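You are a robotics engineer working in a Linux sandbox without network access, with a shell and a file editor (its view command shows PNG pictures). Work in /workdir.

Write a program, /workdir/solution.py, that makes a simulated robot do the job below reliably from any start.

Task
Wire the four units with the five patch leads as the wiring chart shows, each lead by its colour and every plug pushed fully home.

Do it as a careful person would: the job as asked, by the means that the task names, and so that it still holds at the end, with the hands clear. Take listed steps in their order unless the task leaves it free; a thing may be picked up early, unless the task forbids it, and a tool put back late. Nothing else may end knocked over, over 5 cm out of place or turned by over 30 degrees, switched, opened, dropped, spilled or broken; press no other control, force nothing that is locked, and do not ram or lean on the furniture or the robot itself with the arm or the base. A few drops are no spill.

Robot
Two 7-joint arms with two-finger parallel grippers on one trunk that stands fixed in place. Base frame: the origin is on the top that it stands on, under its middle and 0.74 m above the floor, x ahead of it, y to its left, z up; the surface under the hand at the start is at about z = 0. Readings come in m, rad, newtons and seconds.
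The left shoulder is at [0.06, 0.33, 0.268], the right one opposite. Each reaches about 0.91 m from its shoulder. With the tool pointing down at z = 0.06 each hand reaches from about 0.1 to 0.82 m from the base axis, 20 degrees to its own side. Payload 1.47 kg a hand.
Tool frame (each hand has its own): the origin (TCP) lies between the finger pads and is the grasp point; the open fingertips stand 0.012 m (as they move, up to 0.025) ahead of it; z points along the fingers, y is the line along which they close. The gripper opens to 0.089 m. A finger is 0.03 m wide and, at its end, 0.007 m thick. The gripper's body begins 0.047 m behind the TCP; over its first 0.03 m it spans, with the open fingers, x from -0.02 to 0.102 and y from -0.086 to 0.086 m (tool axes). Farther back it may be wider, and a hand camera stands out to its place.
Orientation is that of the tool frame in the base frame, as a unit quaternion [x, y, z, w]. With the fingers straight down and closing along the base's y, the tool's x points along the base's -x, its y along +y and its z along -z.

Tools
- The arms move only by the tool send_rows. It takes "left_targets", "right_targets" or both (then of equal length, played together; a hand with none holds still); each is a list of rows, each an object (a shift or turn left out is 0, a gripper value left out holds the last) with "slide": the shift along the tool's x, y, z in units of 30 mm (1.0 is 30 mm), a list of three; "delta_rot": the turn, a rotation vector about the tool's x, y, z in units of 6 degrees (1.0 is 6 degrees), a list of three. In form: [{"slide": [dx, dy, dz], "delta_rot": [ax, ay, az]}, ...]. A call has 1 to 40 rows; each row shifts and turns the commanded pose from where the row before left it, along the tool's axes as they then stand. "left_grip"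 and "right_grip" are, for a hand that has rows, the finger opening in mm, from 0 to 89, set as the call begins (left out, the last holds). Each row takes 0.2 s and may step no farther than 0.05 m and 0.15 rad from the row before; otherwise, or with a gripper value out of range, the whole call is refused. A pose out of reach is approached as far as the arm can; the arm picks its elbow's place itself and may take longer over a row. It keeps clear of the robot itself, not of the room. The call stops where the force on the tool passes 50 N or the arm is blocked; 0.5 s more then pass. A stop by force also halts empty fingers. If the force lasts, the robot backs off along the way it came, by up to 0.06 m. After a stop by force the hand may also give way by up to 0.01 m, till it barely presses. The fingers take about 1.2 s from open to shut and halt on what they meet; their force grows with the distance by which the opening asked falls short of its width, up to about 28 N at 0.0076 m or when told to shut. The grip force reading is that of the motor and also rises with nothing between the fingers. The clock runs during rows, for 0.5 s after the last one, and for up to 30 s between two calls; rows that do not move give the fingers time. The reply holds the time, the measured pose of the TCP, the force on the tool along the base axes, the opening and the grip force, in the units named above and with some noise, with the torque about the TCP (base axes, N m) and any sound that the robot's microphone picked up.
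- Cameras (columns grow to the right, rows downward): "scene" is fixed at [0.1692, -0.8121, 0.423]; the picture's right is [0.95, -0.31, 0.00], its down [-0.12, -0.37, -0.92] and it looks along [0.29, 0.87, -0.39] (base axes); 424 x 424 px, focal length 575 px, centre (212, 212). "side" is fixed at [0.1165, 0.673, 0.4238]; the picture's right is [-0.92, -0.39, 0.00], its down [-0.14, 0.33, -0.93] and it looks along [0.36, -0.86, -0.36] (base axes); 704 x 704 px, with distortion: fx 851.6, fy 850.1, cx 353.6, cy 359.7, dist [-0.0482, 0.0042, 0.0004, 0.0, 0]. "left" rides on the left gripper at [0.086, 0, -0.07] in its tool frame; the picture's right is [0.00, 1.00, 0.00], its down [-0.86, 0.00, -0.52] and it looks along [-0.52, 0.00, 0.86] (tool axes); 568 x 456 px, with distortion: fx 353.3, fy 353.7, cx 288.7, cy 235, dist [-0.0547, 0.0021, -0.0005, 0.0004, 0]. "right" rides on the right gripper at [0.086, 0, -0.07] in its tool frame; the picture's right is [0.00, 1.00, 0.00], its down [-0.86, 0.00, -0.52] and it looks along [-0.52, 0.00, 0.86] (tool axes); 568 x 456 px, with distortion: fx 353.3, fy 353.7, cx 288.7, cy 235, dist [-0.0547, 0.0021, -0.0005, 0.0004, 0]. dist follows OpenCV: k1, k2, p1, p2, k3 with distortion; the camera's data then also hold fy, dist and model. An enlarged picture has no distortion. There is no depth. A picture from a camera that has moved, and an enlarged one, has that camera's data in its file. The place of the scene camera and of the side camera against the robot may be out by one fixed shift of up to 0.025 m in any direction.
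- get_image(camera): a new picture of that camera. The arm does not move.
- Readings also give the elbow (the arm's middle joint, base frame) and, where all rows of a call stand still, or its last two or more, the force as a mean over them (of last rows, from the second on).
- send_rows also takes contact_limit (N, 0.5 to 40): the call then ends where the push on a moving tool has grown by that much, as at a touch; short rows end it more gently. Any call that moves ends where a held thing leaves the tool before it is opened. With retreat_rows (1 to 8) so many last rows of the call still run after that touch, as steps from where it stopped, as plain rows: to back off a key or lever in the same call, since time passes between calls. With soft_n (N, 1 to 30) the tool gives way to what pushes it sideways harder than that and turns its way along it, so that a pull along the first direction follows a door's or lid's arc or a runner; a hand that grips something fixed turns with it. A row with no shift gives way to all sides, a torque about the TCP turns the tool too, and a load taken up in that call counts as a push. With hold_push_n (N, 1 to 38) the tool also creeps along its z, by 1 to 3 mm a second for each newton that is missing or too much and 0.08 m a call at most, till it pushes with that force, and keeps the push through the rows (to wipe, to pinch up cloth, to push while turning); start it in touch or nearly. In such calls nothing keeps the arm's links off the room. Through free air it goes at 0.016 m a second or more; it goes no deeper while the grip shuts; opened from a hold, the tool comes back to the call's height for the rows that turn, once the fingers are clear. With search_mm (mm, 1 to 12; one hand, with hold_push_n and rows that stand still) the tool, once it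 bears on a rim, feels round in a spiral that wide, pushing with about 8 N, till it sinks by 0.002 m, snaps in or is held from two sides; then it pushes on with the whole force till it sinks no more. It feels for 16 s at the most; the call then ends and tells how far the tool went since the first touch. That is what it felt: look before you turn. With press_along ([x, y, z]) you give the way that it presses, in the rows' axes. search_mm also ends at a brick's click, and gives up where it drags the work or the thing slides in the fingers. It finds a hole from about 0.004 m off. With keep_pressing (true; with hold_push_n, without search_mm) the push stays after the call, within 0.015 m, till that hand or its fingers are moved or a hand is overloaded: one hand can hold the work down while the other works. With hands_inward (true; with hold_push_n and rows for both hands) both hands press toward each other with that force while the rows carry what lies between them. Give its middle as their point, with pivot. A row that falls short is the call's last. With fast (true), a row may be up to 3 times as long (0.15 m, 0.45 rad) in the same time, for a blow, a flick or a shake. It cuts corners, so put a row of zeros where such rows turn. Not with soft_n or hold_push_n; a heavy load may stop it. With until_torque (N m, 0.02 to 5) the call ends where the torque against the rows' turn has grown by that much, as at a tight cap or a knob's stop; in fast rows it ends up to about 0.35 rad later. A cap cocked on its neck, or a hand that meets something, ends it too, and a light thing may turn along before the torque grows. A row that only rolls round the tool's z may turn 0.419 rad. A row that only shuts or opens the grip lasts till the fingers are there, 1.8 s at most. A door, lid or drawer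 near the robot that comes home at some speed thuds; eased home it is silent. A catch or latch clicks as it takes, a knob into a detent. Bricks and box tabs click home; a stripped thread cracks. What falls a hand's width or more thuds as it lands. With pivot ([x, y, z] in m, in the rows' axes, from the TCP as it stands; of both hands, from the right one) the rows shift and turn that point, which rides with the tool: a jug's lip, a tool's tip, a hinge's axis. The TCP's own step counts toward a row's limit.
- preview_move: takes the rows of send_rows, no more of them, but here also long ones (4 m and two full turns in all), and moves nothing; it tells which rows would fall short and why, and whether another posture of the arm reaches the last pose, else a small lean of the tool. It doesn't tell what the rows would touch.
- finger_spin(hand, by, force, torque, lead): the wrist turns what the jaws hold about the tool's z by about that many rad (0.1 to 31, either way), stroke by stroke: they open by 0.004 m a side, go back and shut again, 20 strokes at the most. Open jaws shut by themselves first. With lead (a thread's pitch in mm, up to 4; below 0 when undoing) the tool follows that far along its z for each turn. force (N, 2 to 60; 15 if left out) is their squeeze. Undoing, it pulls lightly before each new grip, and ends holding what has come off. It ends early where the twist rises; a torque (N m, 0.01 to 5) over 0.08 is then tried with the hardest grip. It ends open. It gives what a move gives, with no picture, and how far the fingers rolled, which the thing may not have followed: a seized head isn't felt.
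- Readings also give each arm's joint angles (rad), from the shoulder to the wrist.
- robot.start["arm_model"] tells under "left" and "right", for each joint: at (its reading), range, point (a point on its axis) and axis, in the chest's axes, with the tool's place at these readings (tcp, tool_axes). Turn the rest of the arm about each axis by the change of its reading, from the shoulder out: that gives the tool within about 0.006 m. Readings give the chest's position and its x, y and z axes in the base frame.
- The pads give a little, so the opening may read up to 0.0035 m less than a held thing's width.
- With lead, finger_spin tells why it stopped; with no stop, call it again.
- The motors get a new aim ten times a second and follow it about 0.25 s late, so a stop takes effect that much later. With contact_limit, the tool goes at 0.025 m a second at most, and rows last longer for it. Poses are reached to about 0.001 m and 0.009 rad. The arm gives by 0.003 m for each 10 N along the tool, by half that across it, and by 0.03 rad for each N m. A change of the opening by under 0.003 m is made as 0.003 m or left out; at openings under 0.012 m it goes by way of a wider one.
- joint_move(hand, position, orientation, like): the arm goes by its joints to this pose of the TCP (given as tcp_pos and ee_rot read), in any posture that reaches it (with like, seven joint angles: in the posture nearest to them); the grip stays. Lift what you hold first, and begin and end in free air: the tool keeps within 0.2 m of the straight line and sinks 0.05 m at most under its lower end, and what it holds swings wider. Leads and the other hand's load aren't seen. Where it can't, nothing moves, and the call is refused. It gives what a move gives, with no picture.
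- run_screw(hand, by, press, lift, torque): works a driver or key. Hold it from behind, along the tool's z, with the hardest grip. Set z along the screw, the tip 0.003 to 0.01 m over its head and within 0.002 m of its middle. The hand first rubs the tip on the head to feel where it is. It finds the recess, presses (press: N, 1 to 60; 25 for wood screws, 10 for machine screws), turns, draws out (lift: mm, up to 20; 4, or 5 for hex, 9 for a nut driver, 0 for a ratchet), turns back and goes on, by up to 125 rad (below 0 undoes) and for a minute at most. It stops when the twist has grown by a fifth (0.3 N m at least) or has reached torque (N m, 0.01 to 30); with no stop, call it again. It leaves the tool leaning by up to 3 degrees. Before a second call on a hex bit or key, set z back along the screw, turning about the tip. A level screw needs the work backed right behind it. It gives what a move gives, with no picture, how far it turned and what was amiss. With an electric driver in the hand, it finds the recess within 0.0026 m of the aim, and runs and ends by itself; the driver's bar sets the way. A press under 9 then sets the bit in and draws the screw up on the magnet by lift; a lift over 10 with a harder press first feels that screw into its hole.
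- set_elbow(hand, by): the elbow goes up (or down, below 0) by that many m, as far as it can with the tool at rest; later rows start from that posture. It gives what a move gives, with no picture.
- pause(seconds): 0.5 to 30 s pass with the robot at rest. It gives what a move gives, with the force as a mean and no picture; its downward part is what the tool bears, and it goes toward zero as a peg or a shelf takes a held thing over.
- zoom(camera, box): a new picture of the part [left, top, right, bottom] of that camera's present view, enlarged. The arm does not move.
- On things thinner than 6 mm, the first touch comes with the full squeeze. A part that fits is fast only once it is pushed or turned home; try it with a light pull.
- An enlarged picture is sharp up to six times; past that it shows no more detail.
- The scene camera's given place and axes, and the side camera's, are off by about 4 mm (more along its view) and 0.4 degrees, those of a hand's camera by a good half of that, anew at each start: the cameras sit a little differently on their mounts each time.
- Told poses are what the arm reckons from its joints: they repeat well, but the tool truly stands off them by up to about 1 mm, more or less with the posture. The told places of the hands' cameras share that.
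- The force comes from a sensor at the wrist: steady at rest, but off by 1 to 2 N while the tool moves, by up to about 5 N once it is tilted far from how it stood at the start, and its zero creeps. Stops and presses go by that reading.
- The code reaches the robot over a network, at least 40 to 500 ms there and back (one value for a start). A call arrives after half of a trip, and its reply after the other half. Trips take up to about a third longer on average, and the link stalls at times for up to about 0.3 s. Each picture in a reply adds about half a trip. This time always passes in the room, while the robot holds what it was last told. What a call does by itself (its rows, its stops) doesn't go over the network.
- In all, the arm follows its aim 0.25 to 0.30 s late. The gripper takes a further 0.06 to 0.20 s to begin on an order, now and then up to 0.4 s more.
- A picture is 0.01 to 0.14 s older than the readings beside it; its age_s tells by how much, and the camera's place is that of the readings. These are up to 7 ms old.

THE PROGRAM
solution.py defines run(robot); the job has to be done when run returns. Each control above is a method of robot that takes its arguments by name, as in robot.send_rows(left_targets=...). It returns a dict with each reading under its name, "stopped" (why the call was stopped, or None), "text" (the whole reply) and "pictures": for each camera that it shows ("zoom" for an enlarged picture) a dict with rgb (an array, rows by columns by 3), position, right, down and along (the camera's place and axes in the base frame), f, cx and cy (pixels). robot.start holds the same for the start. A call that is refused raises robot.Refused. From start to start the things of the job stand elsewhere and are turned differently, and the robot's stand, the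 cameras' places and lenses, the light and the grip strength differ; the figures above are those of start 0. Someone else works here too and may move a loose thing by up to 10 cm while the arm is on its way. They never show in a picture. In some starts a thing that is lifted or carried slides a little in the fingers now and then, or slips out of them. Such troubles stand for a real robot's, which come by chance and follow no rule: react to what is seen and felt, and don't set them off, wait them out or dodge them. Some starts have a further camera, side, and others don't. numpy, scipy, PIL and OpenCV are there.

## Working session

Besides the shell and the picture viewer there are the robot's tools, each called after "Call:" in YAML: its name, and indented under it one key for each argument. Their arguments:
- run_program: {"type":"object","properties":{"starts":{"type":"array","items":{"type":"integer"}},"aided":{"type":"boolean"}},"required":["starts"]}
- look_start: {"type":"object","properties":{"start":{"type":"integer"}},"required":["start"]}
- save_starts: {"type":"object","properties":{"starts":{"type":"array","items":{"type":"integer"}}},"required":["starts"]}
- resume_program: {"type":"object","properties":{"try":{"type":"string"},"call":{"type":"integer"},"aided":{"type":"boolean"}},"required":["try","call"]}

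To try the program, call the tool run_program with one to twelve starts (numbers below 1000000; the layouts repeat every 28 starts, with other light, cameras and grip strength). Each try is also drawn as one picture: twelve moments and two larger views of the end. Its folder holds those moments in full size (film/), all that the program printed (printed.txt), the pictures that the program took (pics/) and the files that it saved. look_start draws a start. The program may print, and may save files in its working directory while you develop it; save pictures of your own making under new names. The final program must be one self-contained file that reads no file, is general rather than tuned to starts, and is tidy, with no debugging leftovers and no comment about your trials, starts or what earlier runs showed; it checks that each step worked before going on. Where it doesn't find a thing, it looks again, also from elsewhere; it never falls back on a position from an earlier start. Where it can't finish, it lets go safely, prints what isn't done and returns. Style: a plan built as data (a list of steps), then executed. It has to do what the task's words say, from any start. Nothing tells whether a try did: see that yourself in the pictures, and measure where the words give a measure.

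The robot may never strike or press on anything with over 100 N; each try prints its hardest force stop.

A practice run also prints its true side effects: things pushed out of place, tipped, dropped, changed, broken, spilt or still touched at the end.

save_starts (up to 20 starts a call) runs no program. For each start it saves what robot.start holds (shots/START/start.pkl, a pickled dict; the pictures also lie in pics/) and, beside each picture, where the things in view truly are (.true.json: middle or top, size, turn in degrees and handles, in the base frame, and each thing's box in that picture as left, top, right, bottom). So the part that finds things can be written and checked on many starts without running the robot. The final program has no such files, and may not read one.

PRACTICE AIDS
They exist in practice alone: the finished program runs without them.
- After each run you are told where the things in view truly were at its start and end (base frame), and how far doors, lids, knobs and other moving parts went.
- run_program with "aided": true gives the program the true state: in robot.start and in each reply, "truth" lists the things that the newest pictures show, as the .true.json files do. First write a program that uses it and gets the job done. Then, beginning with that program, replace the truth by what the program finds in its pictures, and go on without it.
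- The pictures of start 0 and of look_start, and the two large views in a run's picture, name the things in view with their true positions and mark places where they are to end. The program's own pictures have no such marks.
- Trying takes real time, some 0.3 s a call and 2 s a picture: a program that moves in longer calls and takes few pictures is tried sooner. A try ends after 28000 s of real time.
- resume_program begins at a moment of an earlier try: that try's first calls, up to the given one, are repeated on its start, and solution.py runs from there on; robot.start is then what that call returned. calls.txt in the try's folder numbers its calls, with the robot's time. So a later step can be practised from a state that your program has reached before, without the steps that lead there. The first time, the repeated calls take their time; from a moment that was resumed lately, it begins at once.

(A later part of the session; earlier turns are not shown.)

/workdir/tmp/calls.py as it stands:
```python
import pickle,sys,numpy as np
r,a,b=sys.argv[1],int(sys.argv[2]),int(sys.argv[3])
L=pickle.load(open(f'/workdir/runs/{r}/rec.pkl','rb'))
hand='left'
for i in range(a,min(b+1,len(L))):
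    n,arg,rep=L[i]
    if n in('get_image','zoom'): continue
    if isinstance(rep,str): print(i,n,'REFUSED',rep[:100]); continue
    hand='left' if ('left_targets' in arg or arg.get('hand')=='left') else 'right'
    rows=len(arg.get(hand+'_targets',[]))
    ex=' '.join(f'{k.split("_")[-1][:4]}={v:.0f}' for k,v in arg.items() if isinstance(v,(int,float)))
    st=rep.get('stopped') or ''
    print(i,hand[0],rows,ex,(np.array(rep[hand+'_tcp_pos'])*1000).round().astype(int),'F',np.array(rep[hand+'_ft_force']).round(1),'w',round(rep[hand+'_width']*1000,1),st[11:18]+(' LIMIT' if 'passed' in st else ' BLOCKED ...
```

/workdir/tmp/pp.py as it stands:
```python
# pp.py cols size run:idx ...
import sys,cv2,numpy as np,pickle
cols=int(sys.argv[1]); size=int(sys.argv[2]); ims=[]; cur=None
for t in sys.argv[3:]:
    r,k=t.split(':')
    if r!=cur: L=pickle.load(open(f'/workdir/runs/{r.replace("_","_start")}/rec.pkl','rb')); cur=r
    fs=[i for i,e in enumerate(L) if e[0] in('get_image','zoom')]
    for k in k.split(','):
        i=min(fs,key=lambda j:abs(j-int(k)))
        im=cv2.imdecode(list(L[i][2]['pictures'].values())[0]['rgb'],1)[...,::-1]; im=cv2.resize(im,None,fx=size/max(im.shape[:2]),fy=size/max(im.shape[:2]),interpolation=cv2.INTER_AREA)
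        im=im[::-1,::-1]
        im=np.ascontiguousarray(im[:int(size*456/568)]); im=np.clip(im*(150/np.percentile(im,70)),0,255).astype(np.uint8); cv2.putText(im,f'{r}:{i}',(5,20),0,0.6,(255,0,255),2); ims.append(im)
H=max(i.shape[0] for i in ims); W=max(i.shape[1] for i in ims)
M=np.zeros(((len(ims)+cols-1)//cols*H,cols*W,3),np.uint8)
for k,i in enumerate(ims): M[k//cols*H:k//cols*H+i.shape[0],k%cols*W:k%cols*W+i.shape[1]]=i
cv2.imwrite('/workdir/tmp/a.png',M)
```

View /workdir/tmp/a.png

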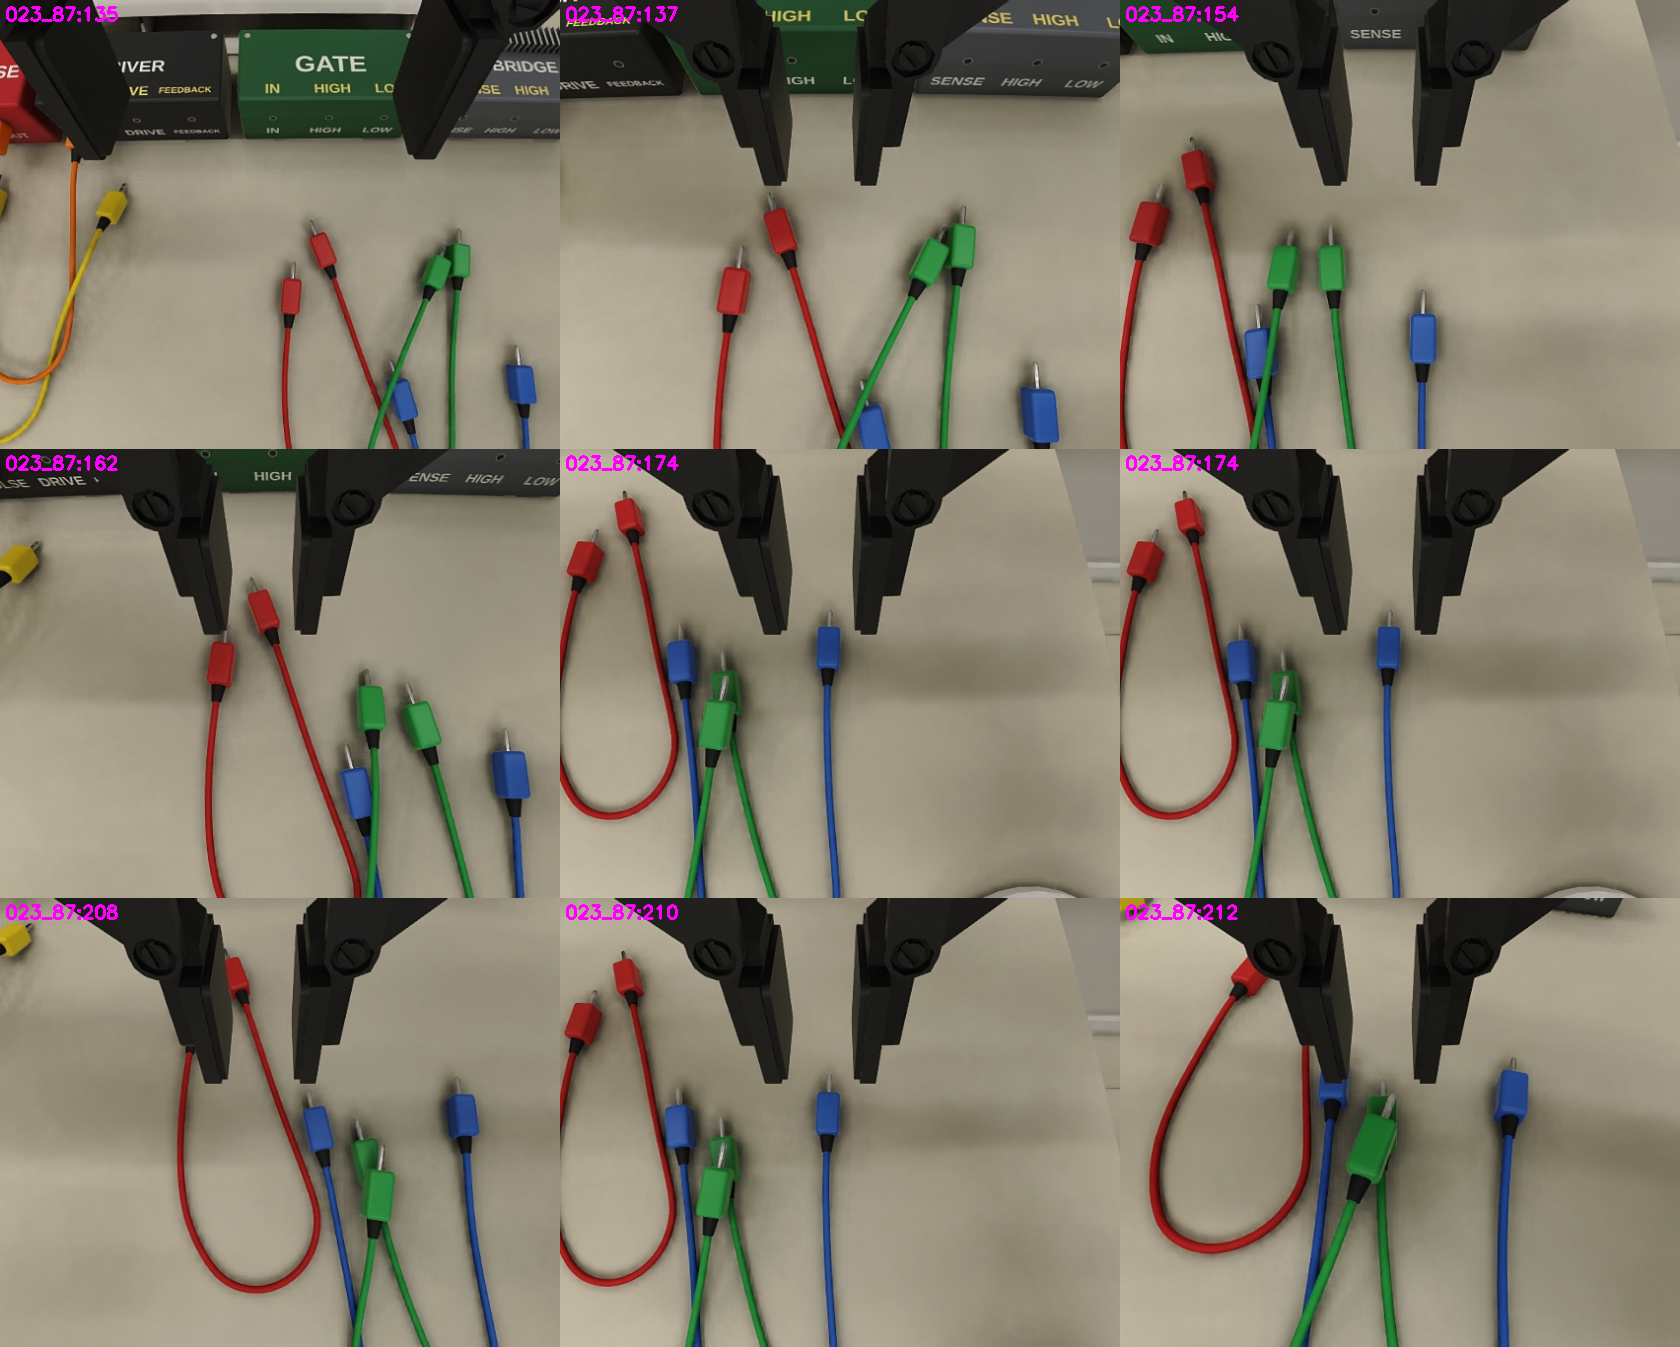

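```bash
cd /workdir && grep -v -E 'leant|entered|pushed|shut 14.0' runs/023_start85/log.txt | awk -F'[][]' '$2>=195' | cut -c1-150 | sed -n 1,150p
```

```text
[197] aim [-6.1  0.  19.8] pitch 0.1 ring [-1.3 -0.1  0. ] 0.32
[208]   socket 5 [ 0.4  0.  -0.1] [1.0, 1.0, 0.48]
[208] == clear_place blue 1 365.9
[212] loose r(220 26 7 -0) y(473 286 7 34)(509 230 7 32) b(324 -232 6 -58)
[212] == plug_in blue 1 369.7
[216] loose r(220 26 7 -0) y(473 286 7 34)(509 230 7 32) b(324 -232 6 -58)
[218] take blue [ 324.2 -232.4    6.3] -58 pitch 1 again [ 0.3 -0.1 -0. ] 1.00
[218]   grasp [6.0, 22.0, 1.5] entry [0, 0]  0.00 plain 0.00
[222] aim [-5.9  0.  20. ] pitch -0.4 ring [-1.4  0.2  0. ] 0.36
[233]   socket 8 [ 0.2  0.1 -0.1] [1.0, 0.7, 0.6]
[233] == clear_place red 1 409.5
[237] loose r(220 26 7 -0) y(473 286 7 34)(509 230 7 32)
[237] == plug_in red 1 413.4
[247] loose r(203 57 10 -71)(228 25 9 -40) y(508 230 7 32)(473 286 5 33)
[251] loose r(228 25 8 -36)(203 57 10 -71) y(508 230 7 32)(473 286 5 33)
[253] take red [227.7  25.    7.7] -36 pitch 4 again [-0.2 -2.3  0. ] 0.62
[253]   grasp [-10.0, 22.0, 1.5] entry [0, 0]  0.83 plain 3.20
[257] plug_in: the lead caught on something
[257]   give way [ 2.7  3.7 -0. ]
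[261] == plug_in red 2 474.1
[271] loose r(240 -167 13 -1)(231 -63 8 -84) y(508 230 7 33)(474 286 5 33)
[275] loose r(240 -167 12 3)(232 -61 8 -89) y(508 230 7 33)(474 286 5 33)
[277] take red [ 240.2 -167.1   11.7] 3 pitch -21 again [ 0.5  0.1 -0. ] 1.00
[277]   grasp [6.0, 22.0, 1.5] entry [0, 0] sweep 0.30 plain 0.70
[281]   shut 14.4 [0.4 0.1 0.8]
[283] aim [-2.9 -0.  21.5] pitch -10.1 ring [-1.1  0.   0. ] 0.32
[286] lay down at [ 340. -284.    7.] 0.012
[289] plug_in: the red plug has shifted too far in the fingers
[290] == plug_in red 3 543.6
[294] loose r(340 -269 8 -11)(323 -96 7 -99) y(508 230 7 33)(474 286 5 33)
[296] take red [ 340.5 -269.1    7.8] -11 pitch -1 again [0.5 0.1 0. ] 1.00
[296]   grasp [6.0, 22.0, 1.5] entry [0, 0]  0.00 plain 0.00
[300] aim [-7.   0.  19.6] pitch -1.3 ring [-1.2  0.   0. ] 0.34
[312]   socket 9 [ 0.5 -0.1 -0.1] [1.0, 0.72, 0.6]
[312] == clear_place red 1 582.7
[316] loose r(370 -103 10 -133) y(508 230 7 33)(474 286 5 33)
[316] == plug_in red 1 586.8
[320] loose r(369 -105 7 -136) y(508 230 7 33)(474 286 5 33)
[322] take red [ 369.4 -105.1    6.8] -136 pitch -3 again [6.2 2.  0. ] 0.65
[322] plug_in: the red plug is no longer where it was seen
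[323] == plug_in red 2 603.4
[327] loose r(369 -105 7 -136) y(508 230 7 33)(474 286 5 33)
[329] take red [ 369.4 -105.1    6.8] -136 pitch -3 again [6.2 1.9 0. ] 0.62
[329] plug_in: the red plug is no longer where it was seen
[330] == plug_in red 3 623.1
[334] loose r(370 -105 7 -138) y(508 230 7 33)(474 286 5 33)
[336] take red [ 369.6 -105.4    7.4] -138 pitch -5 again [6.  1.1 0. ] 0.60
[336] plug_in: the red plug is no longer where it was seen
[337] == plug_in red 4 643.0
[341] loose r(370 -106 8 -138) y(508 230 7 33)(474 286 5 33)
[341] == draw_back red 1 650.2
[343] draw red [409. -97.   2.] [ 439. -105.    2.] [-106.  -28.    0.] right
[347]   touch [ 438.5 -105.6   56.9] [-0.2 -0.5  1.2]
[347] draw_back: the fingers meet something in the bend of the red cord
[348] == plug_in red 5 665.9
[352] loose r(370 -106 8 -138) y(508 230 7 33)(474 286 5 33)
[354] take red [ 369.5 -105.5    7.6] -138 pitch -6 again [5.2 1.8 0. ] 0.63
[354] plug_in: the red plug is no longer where it was seen
[355] == plug_in red 6 682.0
[359] loose r(370 -106 8 -138) y(508 230 7 33)(474 286 5 33)
[361] take red [ 369.5 -105.5    7.6] -138 pitch -6 again [5.1 1.9 0. ] 0.65
[361] plug_in: the red plug is no longer where it was seen
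[362] == plug_in red 7 701.6
[366] loose r(370 -106 8 -138) y(508 230 7 33)(474 286 5 33)
[368] take red [ 369.5 -105.5    7.6] -138 pitch -6 again [5.2 1.8 0. ] 0.64
[368] plug_in: the red plug is no longer where it was seen
[369] == plug_in red 8 721.5
[373] loose r(370 -106 8 -138) y(508 230 7 33)(474 286 5 33)
[373] == draw_back red 1 728.6
[375] draw red [410. -97.   2.] [ 440. -105.    2.] [-106.  -28.    0.] right
[378]   touch [ 439.5 -104.3   56.5] [-1.2 -1.   2.2]
[378] draw_back: the fingers meet something in the bend of the red cord
[379] == plug_in red 9 743.7
[383] loose r(370 -105 7 -137) y(508 230 7 33)(474 286 5 33)
[385] take red [ 370.2 -105.4    7.2] -137 pitch -5 again [6.  1.6 0. ] 0.63
[385] plug_in: the red plug is no longer where it was seen
[386] == plug_in red 10 759.8
[390] loose r(370 -106 8 -137) y(508 230 7 33)(474 286 5 33)
[392] take red [ 370.1 -105.7    7.6] -137 pitch -6 again [5.6 1.2 0. ] 0.65
[392] plug_in: the red plug is no longer where it was seen
[393] == clear_place yellow 1 779.4
[397] loose r(370 -107 8 -143) y(508 230 7 33)(474 286 5 33)
[397] == plug_in yellow 1 786.6
[402] loose r(370 -107 8 -143) y(509 231 6 33)(473 286 6 33)
[402] == draw_back yellow 1 795.0
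[404] draw yellow [315. 214.   2.] [337. 214.   2.] [-106.  -28.    0.] left
[407]   touch [337.4 213.3  24.4] [-0.4  0.3 -0.6]
[409]   drawn [-105.9  -27.7   -0.2] [-0.2  0.4 -0.9]
[410] == plug_in yellow 2 812.8
[416] loose r(370 -107 8 -143) y(373 255 6 30)(408 203 6 31)
[418] take yellow [408.5 202.9   6.1] 31 pitch 2 again [0.7 0.4 0. ] 1.00
[418]   grasp [-10.0, 22.0, 1.5] entry [0, 0]  0.83 plain inf
[423] lay down at [210. -54.   7.] 0.081
[426] == plug_in yellow 3 858.9
[430] loose r(370 -107 8 -143) y(210 -54 7 -0)
[439] loose r(370 -107 8 -143) y(265 133 6 31)(214 -55 8 -24)
[443] loose r(378 -121 7 170) y(214 -54 7 -23)(265 135 6 31)
[445] take yellow [265.4 134.5   5.7] 31 pitch 1 again [0.4 0.  0. ] 1.00
[445]   grasp [6.0, 22.0, 1.5] entry [0, 0]  0.00 plain 0.00
[449] aim [-5.3  0.  19.8] pitch -0.2 ring [-1.7 -0.   0. ] 0.31
[462]   socket 3 [ 0.3 -0.   0.1] [1.0, 0.94, 0.6]
[462] == clear_place yellow 1 923.3
[466] loose r(370 -108 9 -143) y(220 -74 7 -86)
[466] == plug_in yellow 1 927.3
[470] loose r(370 -108 9 -143) y(220 -74 6 -87)
[472] take yellow [219.8 -74.2   6.3] -87 pitch 2 again [ 0.7 -0.4  0. ] 1.00
[472]   grasp [6.0, 22.0, 1.5] entry [0, 0]  0.00 plain 0.00
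[476] aim [-6.2  0.  19.5] pitch -0.3 ring [-0.9 -0.1  0. ] 0.34
[488]   socket 7 [ 0.3 -0.   0. ] [1.0, 1.0, 0.66]
[488] == check  1 976.1
[490]   socket 2 [ 0.5  0.2 -0.1] [1.0, 0.7, 0.46]
[490]   check 2 right 0.26
[492]   socket 3 [0.1 0.1 0. ] [1.0, 0.73, 0.6]
[492]   check 3 right -0.16
[494]   socket 4 [ 0.5 -0.2 -0.1] [1.0, 1.0, 0.58]
[494]   check 4 right 0.16
[496]   socket 5 [-0.4 -0.  -0.1] [0.97, 1.0, 0.37]
[496]   check 5 right -0.78
[498]   socket 6 [0. 0. 0.] [0.0, 0.0, 0.0]
[500]   socket 6 [0. 0. 0.] [0.0, 0.0, 0.0]
[502]   socket 6 [0. 0. 0.] [0.0, 0.0, 0.0]
[502]   check 6 right None
[504]   socket 7 [ 0.5 -0.2  0. ] [1.0, 1.0, 0.6]
[504]   check 7 right 0.16
[506]   socket 8 [-0.  -0.1 -0. ] [1.0, 1.0, 0.64]
[506]   check 8 right -0.2
[508]   socket 9 [ 0.5  0.7 -0. ] [0.93, 1.0, 0.46]
[508]   check 9 right -0.01
[511]   socket 0 [ 0.  -0.4 -0. ] [1.0, 1.0, 0.62]
[511]   check 0 left -0.44
[513]   socket 1 [0.5 0.1 0.1] [1.0, 1.0, 0.57]
[513]   check 1 left -0.18
[513] == clear_place red 1 1001.3
[513] == plug_in red 1 1001.3
[518] loose r(374 -105 8 -140)
[520] take red [ 374.2 -104.7    7.7] -140 pitch -3 again [5.4 1.2 0. ] 0.53
[520] plug_in: the red plug is no longer where it was seen
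[521] == plug_in red 2 1021.4
[525] loose r(374 -105 7 -139)
[527] take red [ 373.9 -104.9    7.4] -139 pitch -5 again [5.6 1.2 0. ] 0.53
[527] plug_in: the red plug is no longer where it was seen
[528] == plug_in red 3 1041.7
[532] loose r(374 -105 7 -139)
[534] take red [ 373.9 -104.9    7.4] -139 pitch -5 again [5.5 1.2 0. ] 0.56
[534] plug_in: the red plug is no longer where it was seen
[535] == plug_in red 4 1062.1
[539] loose r(374 -105 8 -140)
[539] == draw_back red 1 1069.5
[541] draw red [414. -97.   2.] [ 444. -105.    2.] [-106.  -28.    0.] right
[544]   touch [ 444.  -105.6   56.1] [-0.6 -1.1  1.7]
```

```bash
cd /workdir && python3 tmp/pp.py 4 450 023_85:106,126,131,249,251,253,273,275,277,292,294,316,318,320,322,343; grep -E '^\[(9[0-9]|1[0-3][0-9])\]' runs/023_start85/log.txt | cut -c1-150
```

```text
[93] loose r(359 74 6 -33)(317 -6 7 -29) y(472 284 7 34)(509 230 7 32) g(418 -189 7 -0)(416 -124 6 -1) b(315 -230 7 -10)(326 -165 7 -10)
[93] == set_aside ('red', 'green') 1 146.0
[100] loose r(359 74 6 -33)(316 -6 6 -30) y(473 286 7 34)(509 230 7 32) g(415 -123 6 -0)(416 -188 6 -2) b(325 -164 7 -13)(315 -230 7 -10)
[102] take red [358.8  74.3   6.3] -33 pitch 0 again [ 0.2 -0.1 -0. ] 1.00
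[102]   grasp [6.0, 22.0, 1.5] entry [0, 0] barred 1.30 plain 1.30
[104]   shut 14.0 [0.1 0.1 0. ]
[105]   aside [270.  66.   7.] 0.20
[107] lay down at [270.  66.   7.] 0.011
[110] == clear_place green 2 185.8
[114] loose r(275 58 10 -20)(311 39 8 -64) y(473 286 7 34)(509 230 7 32) g(416 -188 8 -1)(415 -123 6 -1) b(314 -228 7 -8)(325 -163 7 -10)
[114] == set_aside ('red', 'green') 1 190.0
[120] loose r(275 58 9 -20)(311 39 6 -64) y(473 286 7 33)(509 230 7 32) g(417 -189 6 -1)(415 -122 6 0) b(326 -164 6 -12)(314 -229 7 -12)
[122] take red [310.6  38.5   6.1] -64 pitch 1 again [ 0.4 -0.5 -0. ] 0.92
[122]   grasp [-10.0, 22.0, 1.5] entry [0, 0]  0.83 plain 3.90
[124]   shut 14.0 [0.2 0.  0. ]
[125]   aside [230.  26.   7.] 0.18
[127] lay down at [220.  26.   7.] 0.071
[130] == clear_place green 3 226.4
[134] loose r(220 26 7 -0) y(472 286 7 34)(509 230 7 32) g(417 -189 6 0)(416 -123 5 -0) b(314 -229 7 -8)(325 -165 5 -9)
[134] == plug_in green 1 230.8
[138] loose r(220 26 7 -0) y(472 286 7 34)(509 230 7 32) g(417 -189 5 1)(416 -123 6 1) b(314 -229 7 -8)(325 -165 5 -9)
```

View /workdir/tmp/a.png

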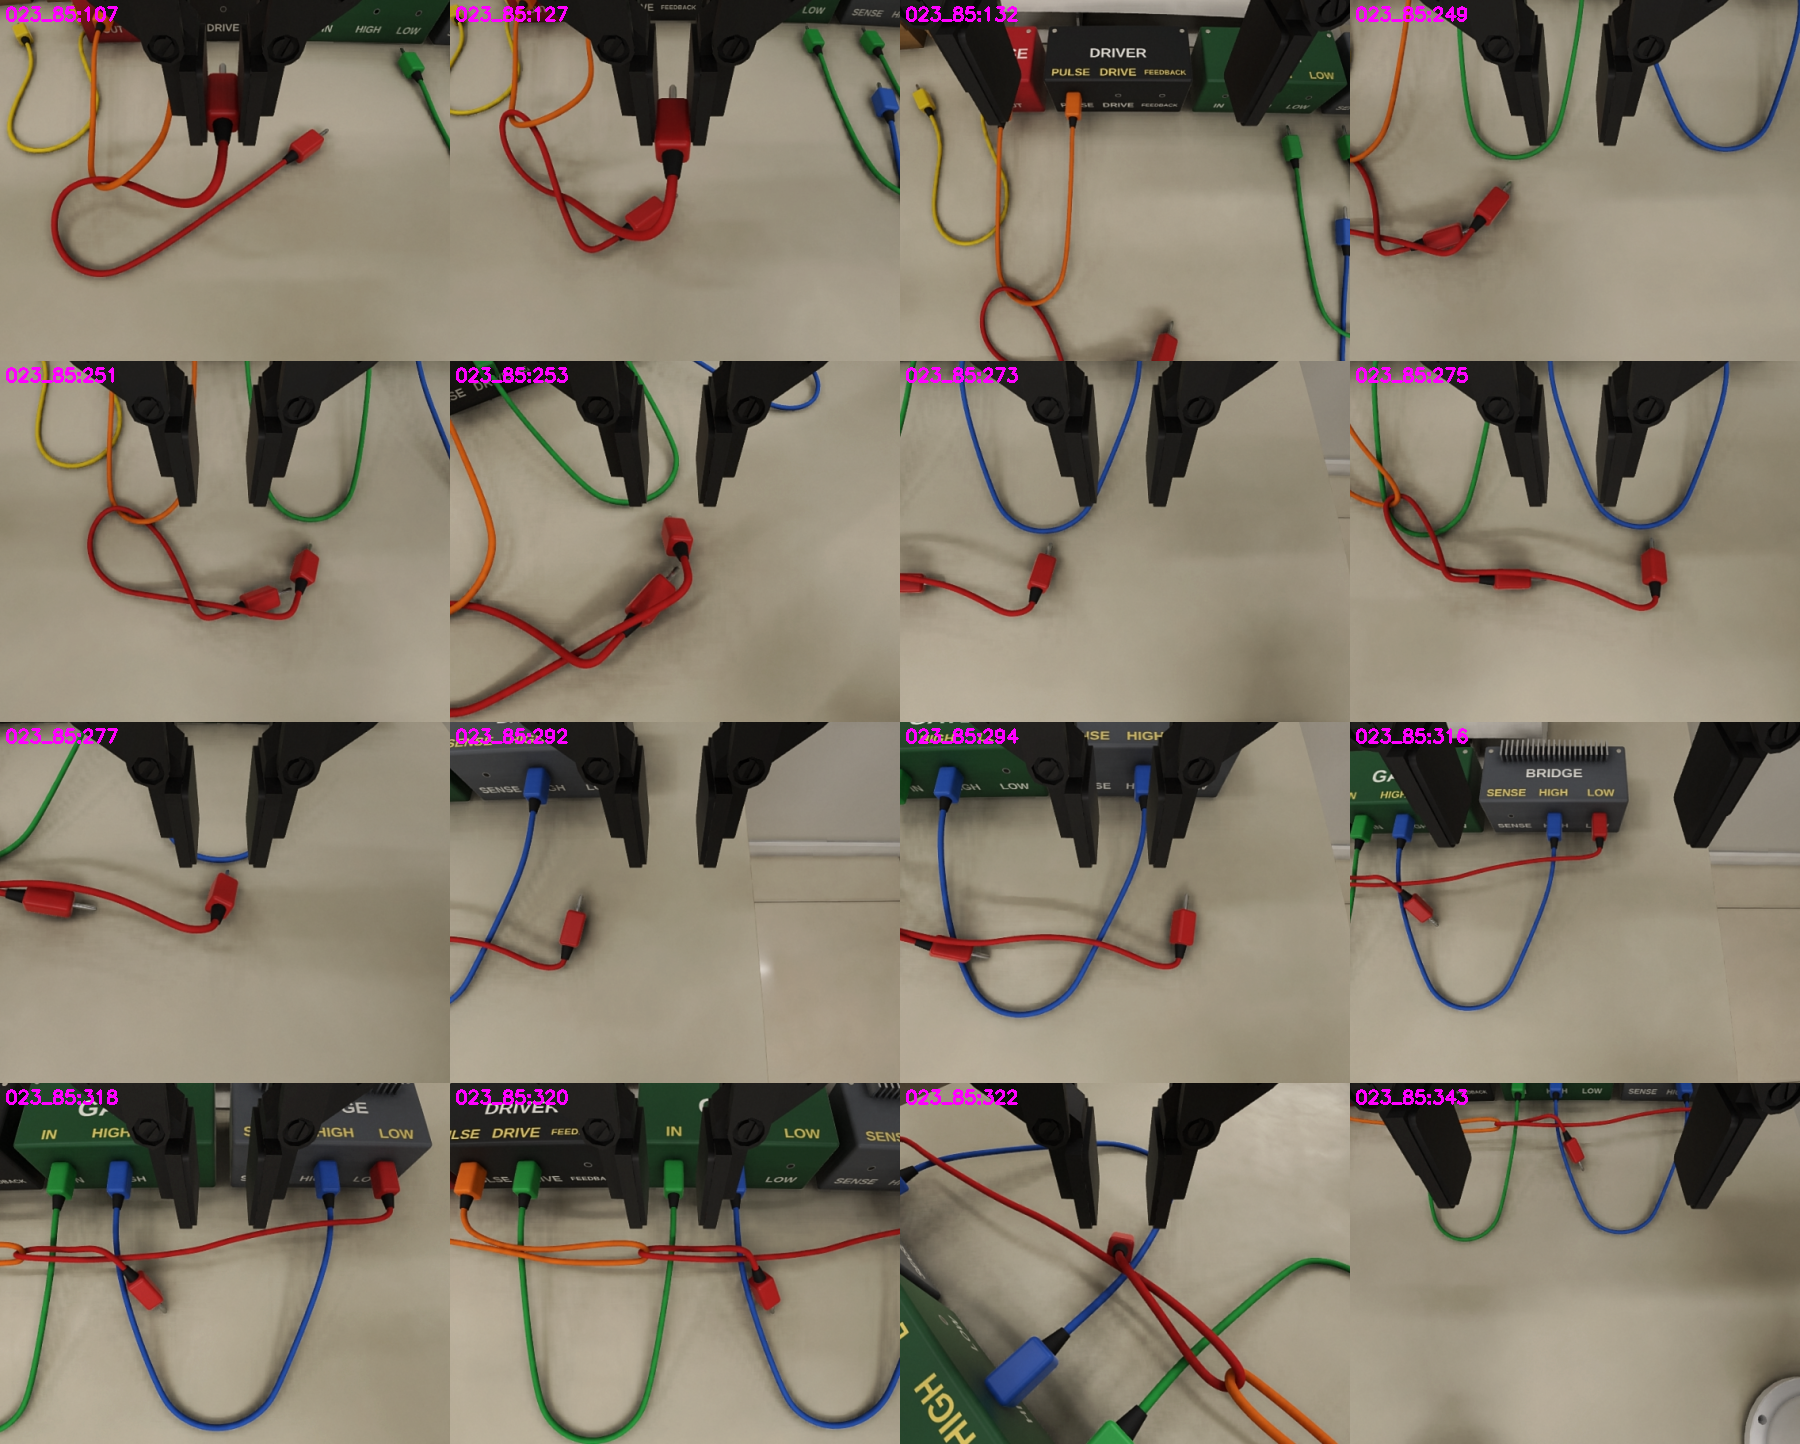

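```bash
cd /workdir && python3 tmp/pp.py 3 600 023_85:43,45,47,68,70,72,93,96,98,100,102,107; grep -E '^\[([3-8][0-9])\]' runs/023_start85/log.txt | grep -v -E 'leant|entered|pushed|shut 14.0'| cut -c1-150; python3 tmp/calls.py 023_start85 102 110 | cut -c1-200
```

```text
[39] loose r(315 -6 8 -14)(347 48 7 -16) o(416 43 7 6)(410 109 7 5) y(473 286 7 32)(509 230 7 30) g(417 -188 6 2)(415 -123 6 0) b(314 -229 6 -9)(325 -
[39] order orange green blue red yellow 4.9 over ['ro', 'gb']
[39] == clear_place orange 1 54.7
[43] loose r(316 -6 7 -15)(348 48 7 -16) o(411 108 6 5)(417 43 7 6) y(473 286 6 33)(509 230 7 33) g(416 -124 6 -2)(417 -188 6 2) b(314 -229 6 -9)(325 
[43] == plug_in orange 1 61.0
[47] loose r(347 48 6 -16)(316 -6 7 -15) o(412 109 6 5)(417 43 6 7) y(473 286 7 34)(509 230 7 33) g(416 -124 6 -2)(417 -188 6 2) b(314 -229 6 -9)(325 
[49] take orange [411.6 109.    5.8] 5 pitch 1 again [0.7 0.3 0. ] 1.00
[49]   grasp [6.0, 22.0, 1.5] entry [0, 0]  0.00 plain 0.00
[53] aim [-6.3  0.  19.5] pitch -0.5 ring [-0.4  0.9  0. ] 0.27
[64]   socket 0 [0.5 0.3 0. ] [1.0, 0.75, 0.6]
[64] == clear_place orange 1 99.7
[68] loose r(316 -6 7 -25)(344 70 7 -24) o(420 43 7 -9) y(473 286 6 33)(509 230 7 32) g(416 -124 6 -1)(417 -188 6 2) b(314 -229 6 -9)(325 -164 6 -10)
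[68] == plug_in orange 1 103.6
[72] loose r(344 71 6 -25)(316 -6 7 -25) o(421 43 6 -9) y(473 286 6 33)(509 230 7 32) g(416 -123 7 1)(417 -188 6 2) b(314 -229 6 -9)(325 -164 6 -10)
[74] take orange [420.6  43.4   6.3] -9 pitch 1 again [ 0.6 -0.   0. ] 1.00
[74]   grasp [6.0, 22.0, 1.5] entry [0, 0]  0.00 plain 0.00
[78] aim [-6.6  0.  20.3] pitch -0.6 ring [-0.2  0.5  0. ] 0.4
[89]   socket 1 [0.7 0.1 0. ] [0.97, 1.0, 0.57]
[89] == clear_place green 1 142.1
103 r 16 limi=5 grip=22 [353  78  27] F [ 0.   0.  -0.2] w 21.6  
104 r 1 grip=0 [353  78  27] F [ 0.1  0.1 -0.2] w 14.0  
105 r 9 limi=5 [353  77 109] F [ 0.  -0.1 -0.8] w 14.0  
106 r 9 limi=5 [271  67 111] F [ 0.4 -0.1 -0.6] w 14.0  
108 r 4 limi=5 [234  66 100] F [ 0.3 -0.1 -0.5] w 14.0  
109 r 20 limi=3 [265  67  27] F [ 0.2 -0.2 -0.2] w 14.0 row 20  
110 r 1 grip=50 [265  67  27] F [ 0.1 -0.2 -0.3] w 50.0  
```

View /workdir/tmp/a.png

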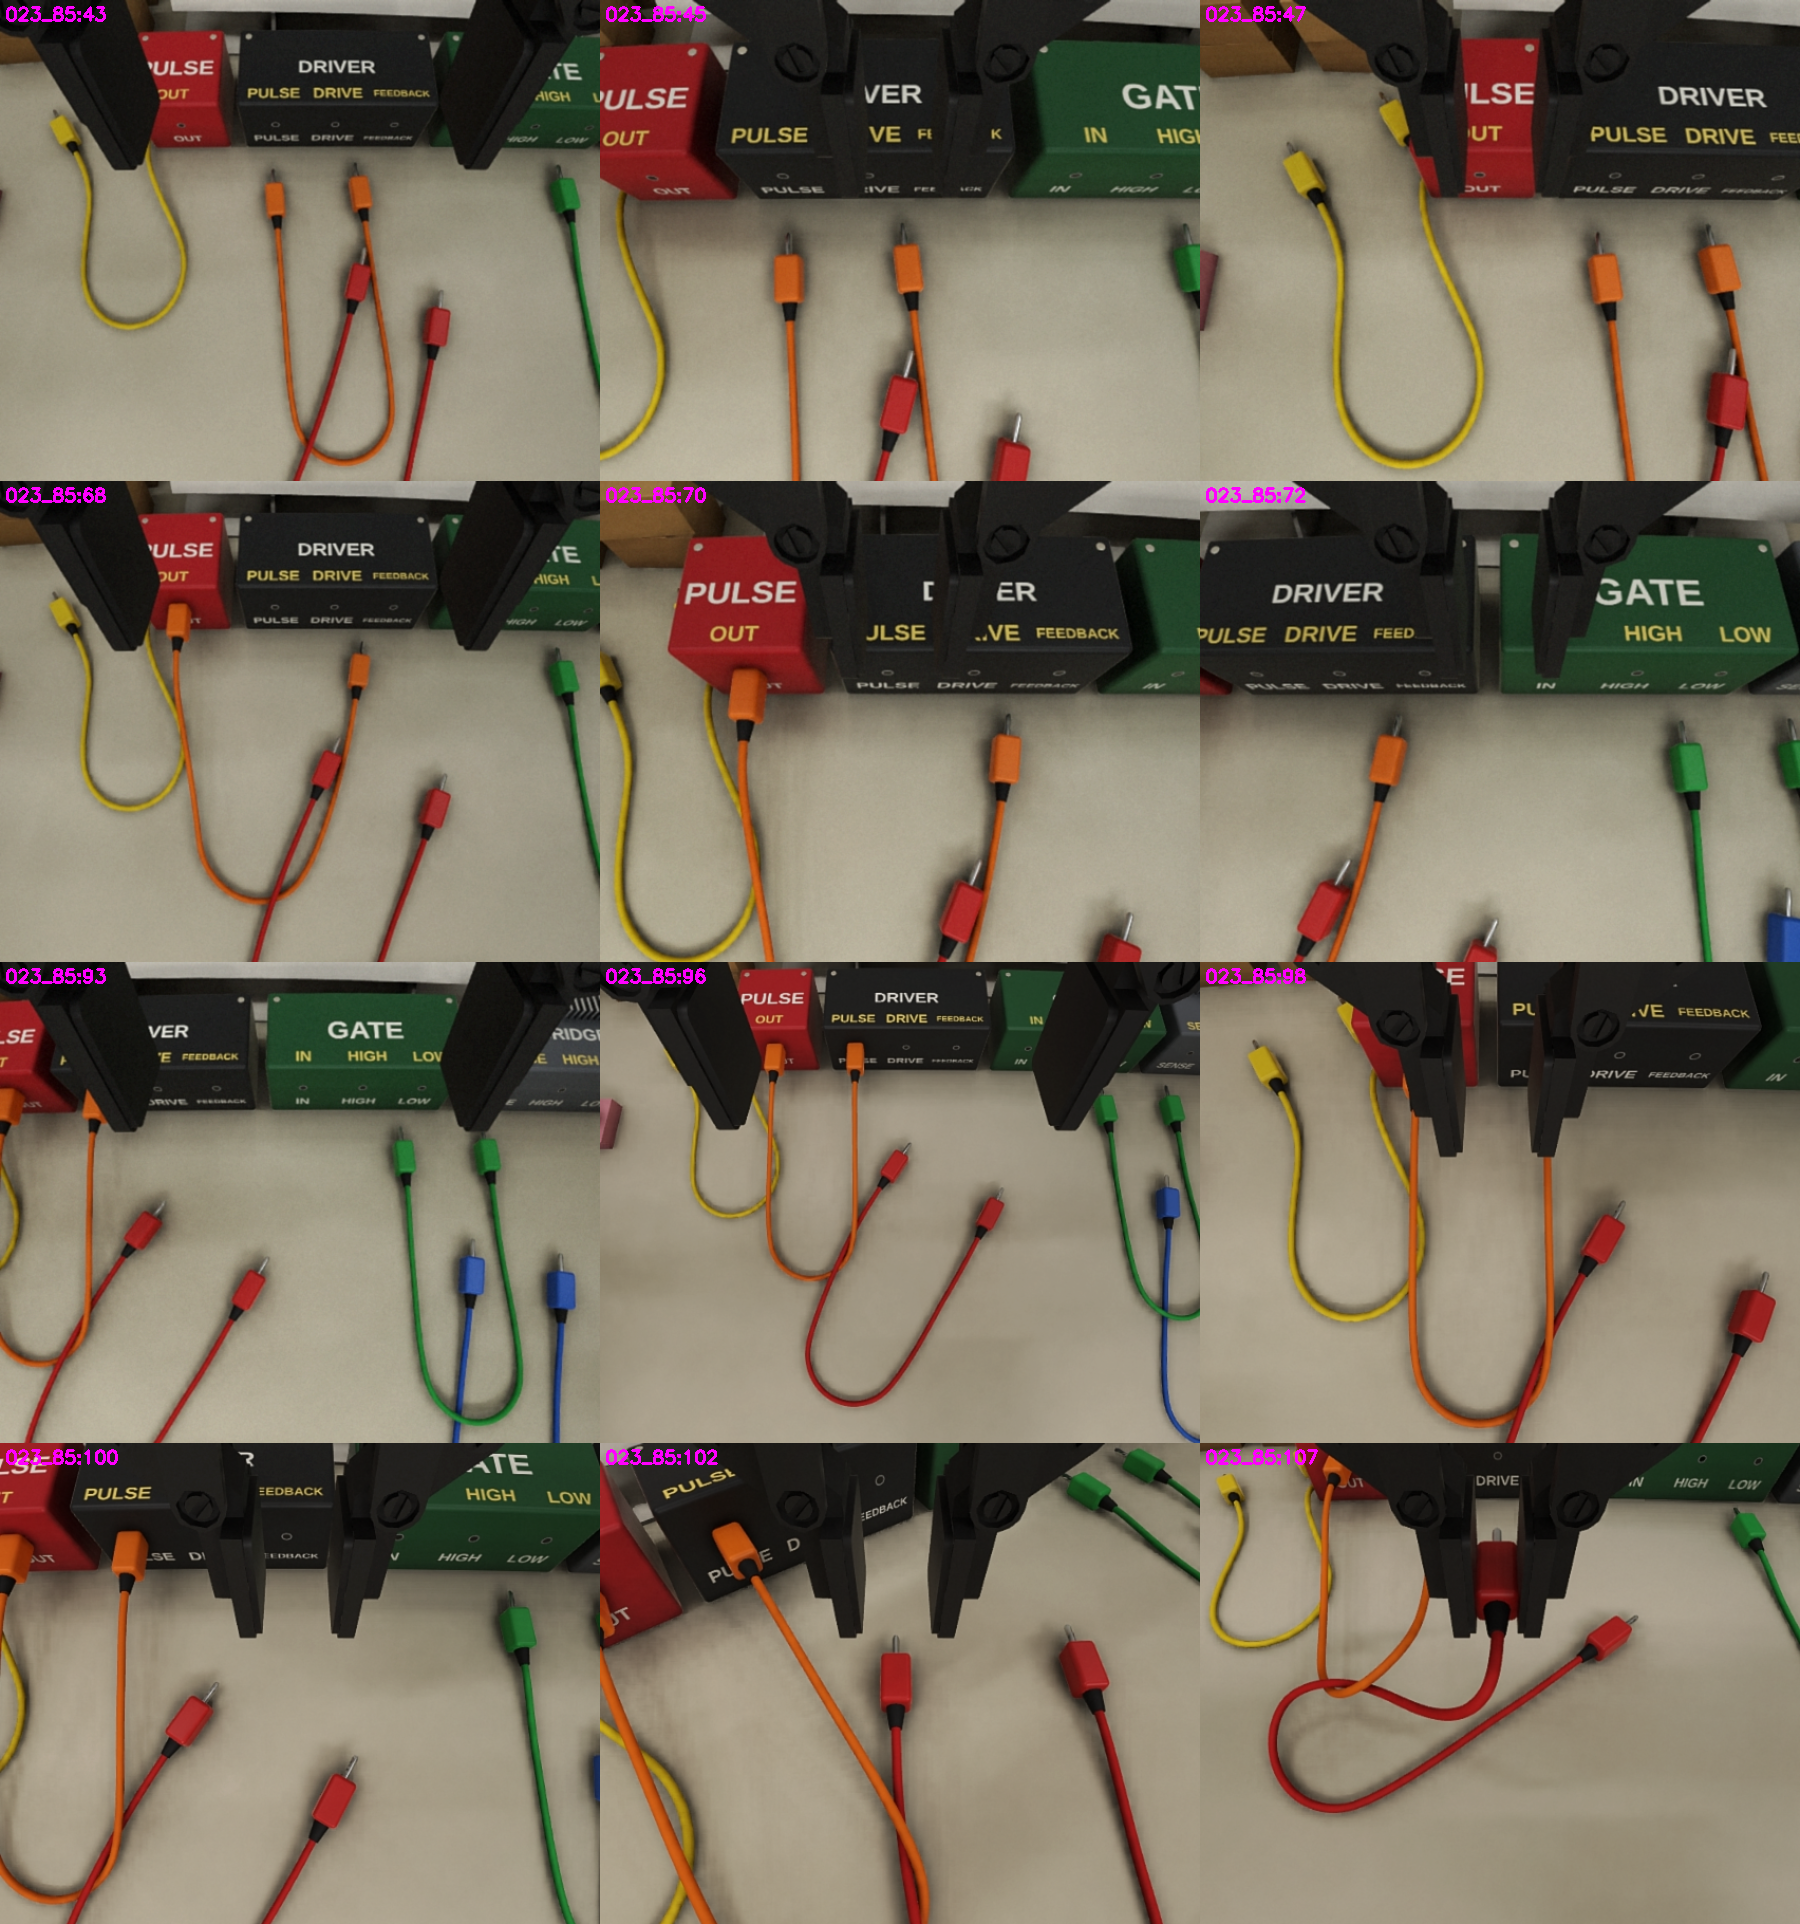

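```bash
cd /workdir && grep -v -E 'leant|entered|pushed|shut 14.0|check [0-9] ' runs/023_start86/log.txt | awk -F'[][]' '$2>=39 && $2<400' | cut -c1-140; python3 tmp/calls.py 023_start86 338 344 | cut -c1-200
```

```text
[39] loose r(435 -163 6 17)(417 -100 5 16) o(384 104 6 -8)(376 39 5 -7) y(494 304 6 -21)(469 243 6 -23) g(344 -155 5 25)(371 -216 6 25) b(38
[39] order orange green red yellow blue 7.7 over ['rg', 'yr', 'bg']
[39] == clear_place orange 1 58.2
[43] loose r(415 -99 7 18)(435 -163 6 17) o(376 39 5 -8)(385 104 5 -8) y(468 243 7 -22)(493 303 7 -22) g(344 -155 5 25)(371 -216 6 25) b(388
[43] == plug_in orange 1 65.8
[47] loose r(416 -99 7 19)(435 -163 6 17) o(384 104 7 -7)(376 39 6 -7) y(469 242 7 -22)(494 303 7 -22) g(344 -155 5 25)(371 -216 6 25) b(388
[49] take orange [384.4 104.3   6.6] -7 pitch 1 again [ 0.3 -0.1  0. ] 1.00
[49]   grasp [6.0, 22.0, 1.5] entry [0, 0]  0.00 plain 0.00
[51]   shut 13.9 [ 0.  -0.1 -0.1]
[53] aim [-6.6 -0.  20.4] pitch 0.0 ring [-0.9  0.3  0. ] 0.3
[65]   socket 0 [ 0.5 -0.1 -0.1] [1.0, 1.0, 0.59]
[65] == clear_place orange 1 107.6
[69] loose r(416 -99 7 18)(435 -163 6 17) o(380 40 6 -34) y(468 242 7 -22)(493 303 7 -23) g(344 -155 5 25)(371 -216 6 25) b(388 -355 7 -20)(
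[69] == plug_in orange 1 111.9
[73] loose r(416 -100 7 17)(434 -163 7 19) o(380 39 6 -34) y(469 243 7 -24)(493 303 7 -23) g(344 -155 6 25)(371 -216 6 25) b(388 -355 7 -20)
[75] take orange [380.4  39.5   6.5] -34 pitch -0 again [0.1 0.1 0. ] 1.00
[75]   grasp [6.0, 22.0, 1.5] entry [0, 0]  0.00 plain 0.00
[77]   shut 13.9 [ 0.  -0.3 -0.1]
[79] aim [-5.9 -0.  20.5] pitch 0.1 ring [-0.9  0.3  0. ] 0.33
[91]   socket 1 [ 0.3  0.3 -0.1] [1.0, 1.0, 0.5]
[91] == clear_place green 1 153.9
[95] loose r(416 -100 6 16)(433 -163 6 18) y(493 302 7 -26)(469 243 7 -24) g(370 -215 7 21)(344 -156 5 23) b(388 -355 7 -20)(407 -292 6 -19)
[95] == plug_in green 1 158.2
[99] loose r(416 -100 6 16)(433 -163 6 18) y(493 302 7 -26)(469 243 7 -24) g(371 -216 6 23)(344 -155 6 25) b(387 -355 6 -20)(406 -291 6 -20)
[101] take green [ 343.9 -155.1    6.3] 25 pitch 1 again [-0.1 -0.1 -0. ] 0.93
[101]   grasp [6.0, 22.0, 1.5] entry [0, 0]  0.00 plain 0.00
[103]   shut 13.9 [-0.1  0.  -0.1]
[105] aim [-6.6  0.  20.2] pitch 0.2 ring [-1.2 -0.1  0. ] 0.32
[117]   socket 2 [ 0.5 -0.  -0.2] [1.0, 1.0, 0.45]
[117] == clear_place green 1 207.0
[121] loose r(418 -96 5 -13)(410 -155 6 -21) y(494 303 7 -24)(469 243 7 -24) g(383 -205 6 -53) b(387 -355 6 -20)(406 -291 6 -20)
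[121] == plug_in green 1 211.3
[126] loose r(410 -155 6 -20)(418 -96 6 -12) y(494 303 7 -24)(469 243 7 -24) g(383 -205 6 -53) b(388 -355 6 -20)(407 -291 6 -20)
[128] take green [ 383.3 -204.7    5.9] -53 pitch 0 again [ 0.8 -0.4 -0. ] 0.96
[128]   grasp [6.0, 22.0, 1.5] entry [0, 0]  0.00 plain 0.00
[130]   shut 13.9 [-0.1  0.  -0.1]
[132] aim [-6.6 -0.  20.3] pitch -6.4 ring [-0.8  0.4  0. ] 0.28
[143]   socket 4 [ 0.8  0.2 -0. ] [1.0, 1.0, 0.46]
[143] == clear_place red 1 259.2
[147] loose r(424 -75 7 -5)(412 -115 6 -46) y(494 303 7 -24)(469 243 7 -24) b(407 -291 6 -19)(388 -355 6 -20)
[147] == set_aside ('blue', 'red') 1 263.7
[153] loose r(424 -75 7 -7)(413 -114 5 -47) y(494 303 7 -24)(469 243 7 -24) b(388 -355 6 -19)(408 -291 6 -19)
[155] take blue [ 407.7 -291.4    6.1] -19 pitch 3 again [-0.2 -0.1 -0. ] 1.00
[155]   grasp [6.0, 22.0, 1.5] entry [0, 0]  0.70 plain 0.70
[157]   shut 13.9 [-0.1  0.   0. ]
[158]   aside [ 341. -304.    7.] 0.14
[160] lay down at [ 341. -304.    7.] 0.000
[163] == clear_place red 2 297.9
[167] loose r(412 -115 7 -46)(424 -75 7 -5) y(494 303 7 -24)(469 243 7 -24) b(341 -305 6 1)(356 -352 6 10)
[167] == plug_in red 1 302.6
[171] loose r(413 -115 7 -45)(424 -75 7 -7) y(494 303 7 -24)(469 243 7 -24) b(341 -304 6 -0)(356 -352 6 10)
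[173] take red [ 412.5 -115.1    6.8] -45 pitch 2 again [-0.1 -0.4 -0. ] 1.00
[173]   grasp [6.0, 22.0, 1.5] entry [0, 0]  0.00 plain 0.00
[175]   shut 13.9 [-0.2  0.   0. ]
[177] aim [-7.2  0.  19.9] pitch -0.5 ring [-0.9  0.5  0. ] 0.36
[187]   socket 9 [ 0.8  0.7 -0.2] [0.97, 1.0, 0.58]
[187] == clear_place red 1 346.6
[191] loose r(441 -104 7 44) y(494 303 7 -24)(469 243 7 -24) b(341 -305 6 1)(356 -351 6 10)
[191] == plug_in red 1 351.1
[195] loose r(441 -104 7 45) y(494 303 7 -24)(469 243 7 -24) b(341 -305 6 1)(356 -351 6 10)
[197] take red [ 440.6 -104.     7.5] 45 pitch 1 again [0.7 0.3 0. ] 0.73
[197]   grasp [44.0, 17.5, 1.5] entry [0, 0]  cord 0 0.99 plain inf
[199]   shut 3.2 [-0.3 -0.2 -0.3]
[202] lay down at [ 400. -154.    7.] 0.062
[205] == plug_in red 2 386.1
[209] loose r(403 -130 9 28) y(494 303 7 -24)(469 243 7 -24) b(341 -304 7 1)(356 -351 6 9)
[211] take red [ 403.1 -129.6    8.9] 28 pitch -9 again [ 0.7  1.4 -0. ] 0.85
[211]   grasp [6.0, 22.0, 1.5] entry [0, 0]  0.00 plain 0.00
[213]   shut 13.9 [0.2 0.  0. ]
[215] aim [-7.6  0.  18.2] pitch 16.4 ring [-0.9  0.3  0. ] 0.33
[218] lay down at [ 340. -154.    7.] 0.089
[221] plug_in: the red plug has shifted too far in the fingers
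[222] == plug_in red 3 433.7
[226] loose y(494 303 7 -24)(469 243 7 -24) b(341 -305 7 2)(356 -351 7 9)
[236] loose y(494 303 6 -22)(468 242 7 -22) b(341 -305 5 1)(356 -352 5 11)
[257] loose y(494 304 7 -22)(469 243 6 -23) b(356 -351 6 11)(341 -305 6 2)
[257] == draw_back red 1 482.0
[260] draw red [ 308. -148.    2.] [ 330. -136.    2.] [-106.  -28.    0.] right
[263]   touch [ 329.8 -135.7   24.4] [-0.1 -0.2  0.6]
[265]   drawn [-106.6  -28.8   -0.1] [ 0.3 -0.3 -0.2]
[266] == plug_in red 4 503.6
[277] loose y(468 242 7 -22)(493 303 7 -22) b(341 -305 5 1)(357 -352 5 11)
[298] loose y(494 304 7 -22)(469 243 6 -23) b(341 -305 6 2)(356 -351 6 12)
[298] == draw_back red 1 552.8
[301] draw red [ 305. -158.    2.] [ 327. -170.    2.] [-106.  -28.    0.] left
[305]   touch [ 326.7 -169.7   29.3] [-0.3  0.   1.1]
[305] draw_back: the fingers meet something in the bend of the red cord
[306] == plug_in red 5 577.6
[315] loose y(468 243 7 -22)(494 304 6 -22) b(356 -351 6 11)(341 -305 5 1)
[336] loose y(494 304 7 -22)(469 243 7 -23) b(341 -305 6 2)(356 -351 6 12)
[336] == draw_back red 1 620.9
[339] draw red [ 302. -153.    2.] [ 324. -141.    2.] [-106.  -28.    0.] right
[342]   touch [ 324.1 -140.8   28.3] [-0.2 -0.5  1.7]
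[342] draw_back: the fingers meet something in the bend of the red cord
[343] == plug_in red 6 640.4
[353] loose r(348 -156 11 21) y(468 242 7 -22)(494 303 7 -22) b(356 -351 5 11)(341 -305 6 2)
[357] loose r(348 -156 11 21) y(468 242 7 -22)(494 303 7 -22) b(341 -304 7 2)(357 -351 6 13)
[359] take red [ 348.  -156.4   11.4] 21 pitch -18 again [ 1.6 -0.3  0. ] 0.80
[359]   grasp [10.0, 17.5, 5.0] entry [0, 0]  notbare 0.20 plain 0.90
[360] plug_in: the fingers meet something at the red plug
[361] == plug_in red 7 675.8
[365] loose r(348 -156 11 21) y(468 242 7 -22)(494 303 7 -22) b(341 -304 7 1)(356 -351 7 12)
[367] take red [ 348.  -156.4   11.4] 21 pitch -18 again [2.5 1.2 0. ] 0.73
[367]   grasp [6.0, 22.0, 1.5] entry [34, 0]  notbare 0.50 plain 2.60
[369]   shut 0.0 [-1.1  0.  -0.3]
[370] plug_in: the fingers shut to 0.0 mm at the red plug
[371] == plug_in red 8 700.4
[375] loose y(468 242 7 -22)(494 303 7 -22) b(341 -304 7 2)(356 -351 7 13)
[385] loose y(468 243 7 -23)(494 304 6 -22) b(341 -305 6 2)(356 -352 6 11)
338 r 7 grip=89 [ 320 -207  200] F [-0.1 -0.5  0.3] w 88.7  
340 r 7 grip=0 [ 323 -142   55] F [ 0.1 -0.2  0.2] w 0.0  
341 r 5 limi=4 [ 324 -141   32] F [ 0.2 -0.3  0.5] w 0.0  
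342 r 8 limi=3 [ 324 -141   28] F [-0.2 -0.5  1.7] w 0.0 row 5 ( 
343 r 5 limi=3 [ 323 -141  220] F [-0.1 -0.2 -0.1] w 0.0  
344 r 8  [ 269 -380  250] F [-0.1 -0.3  0.1] w 0.0  
```

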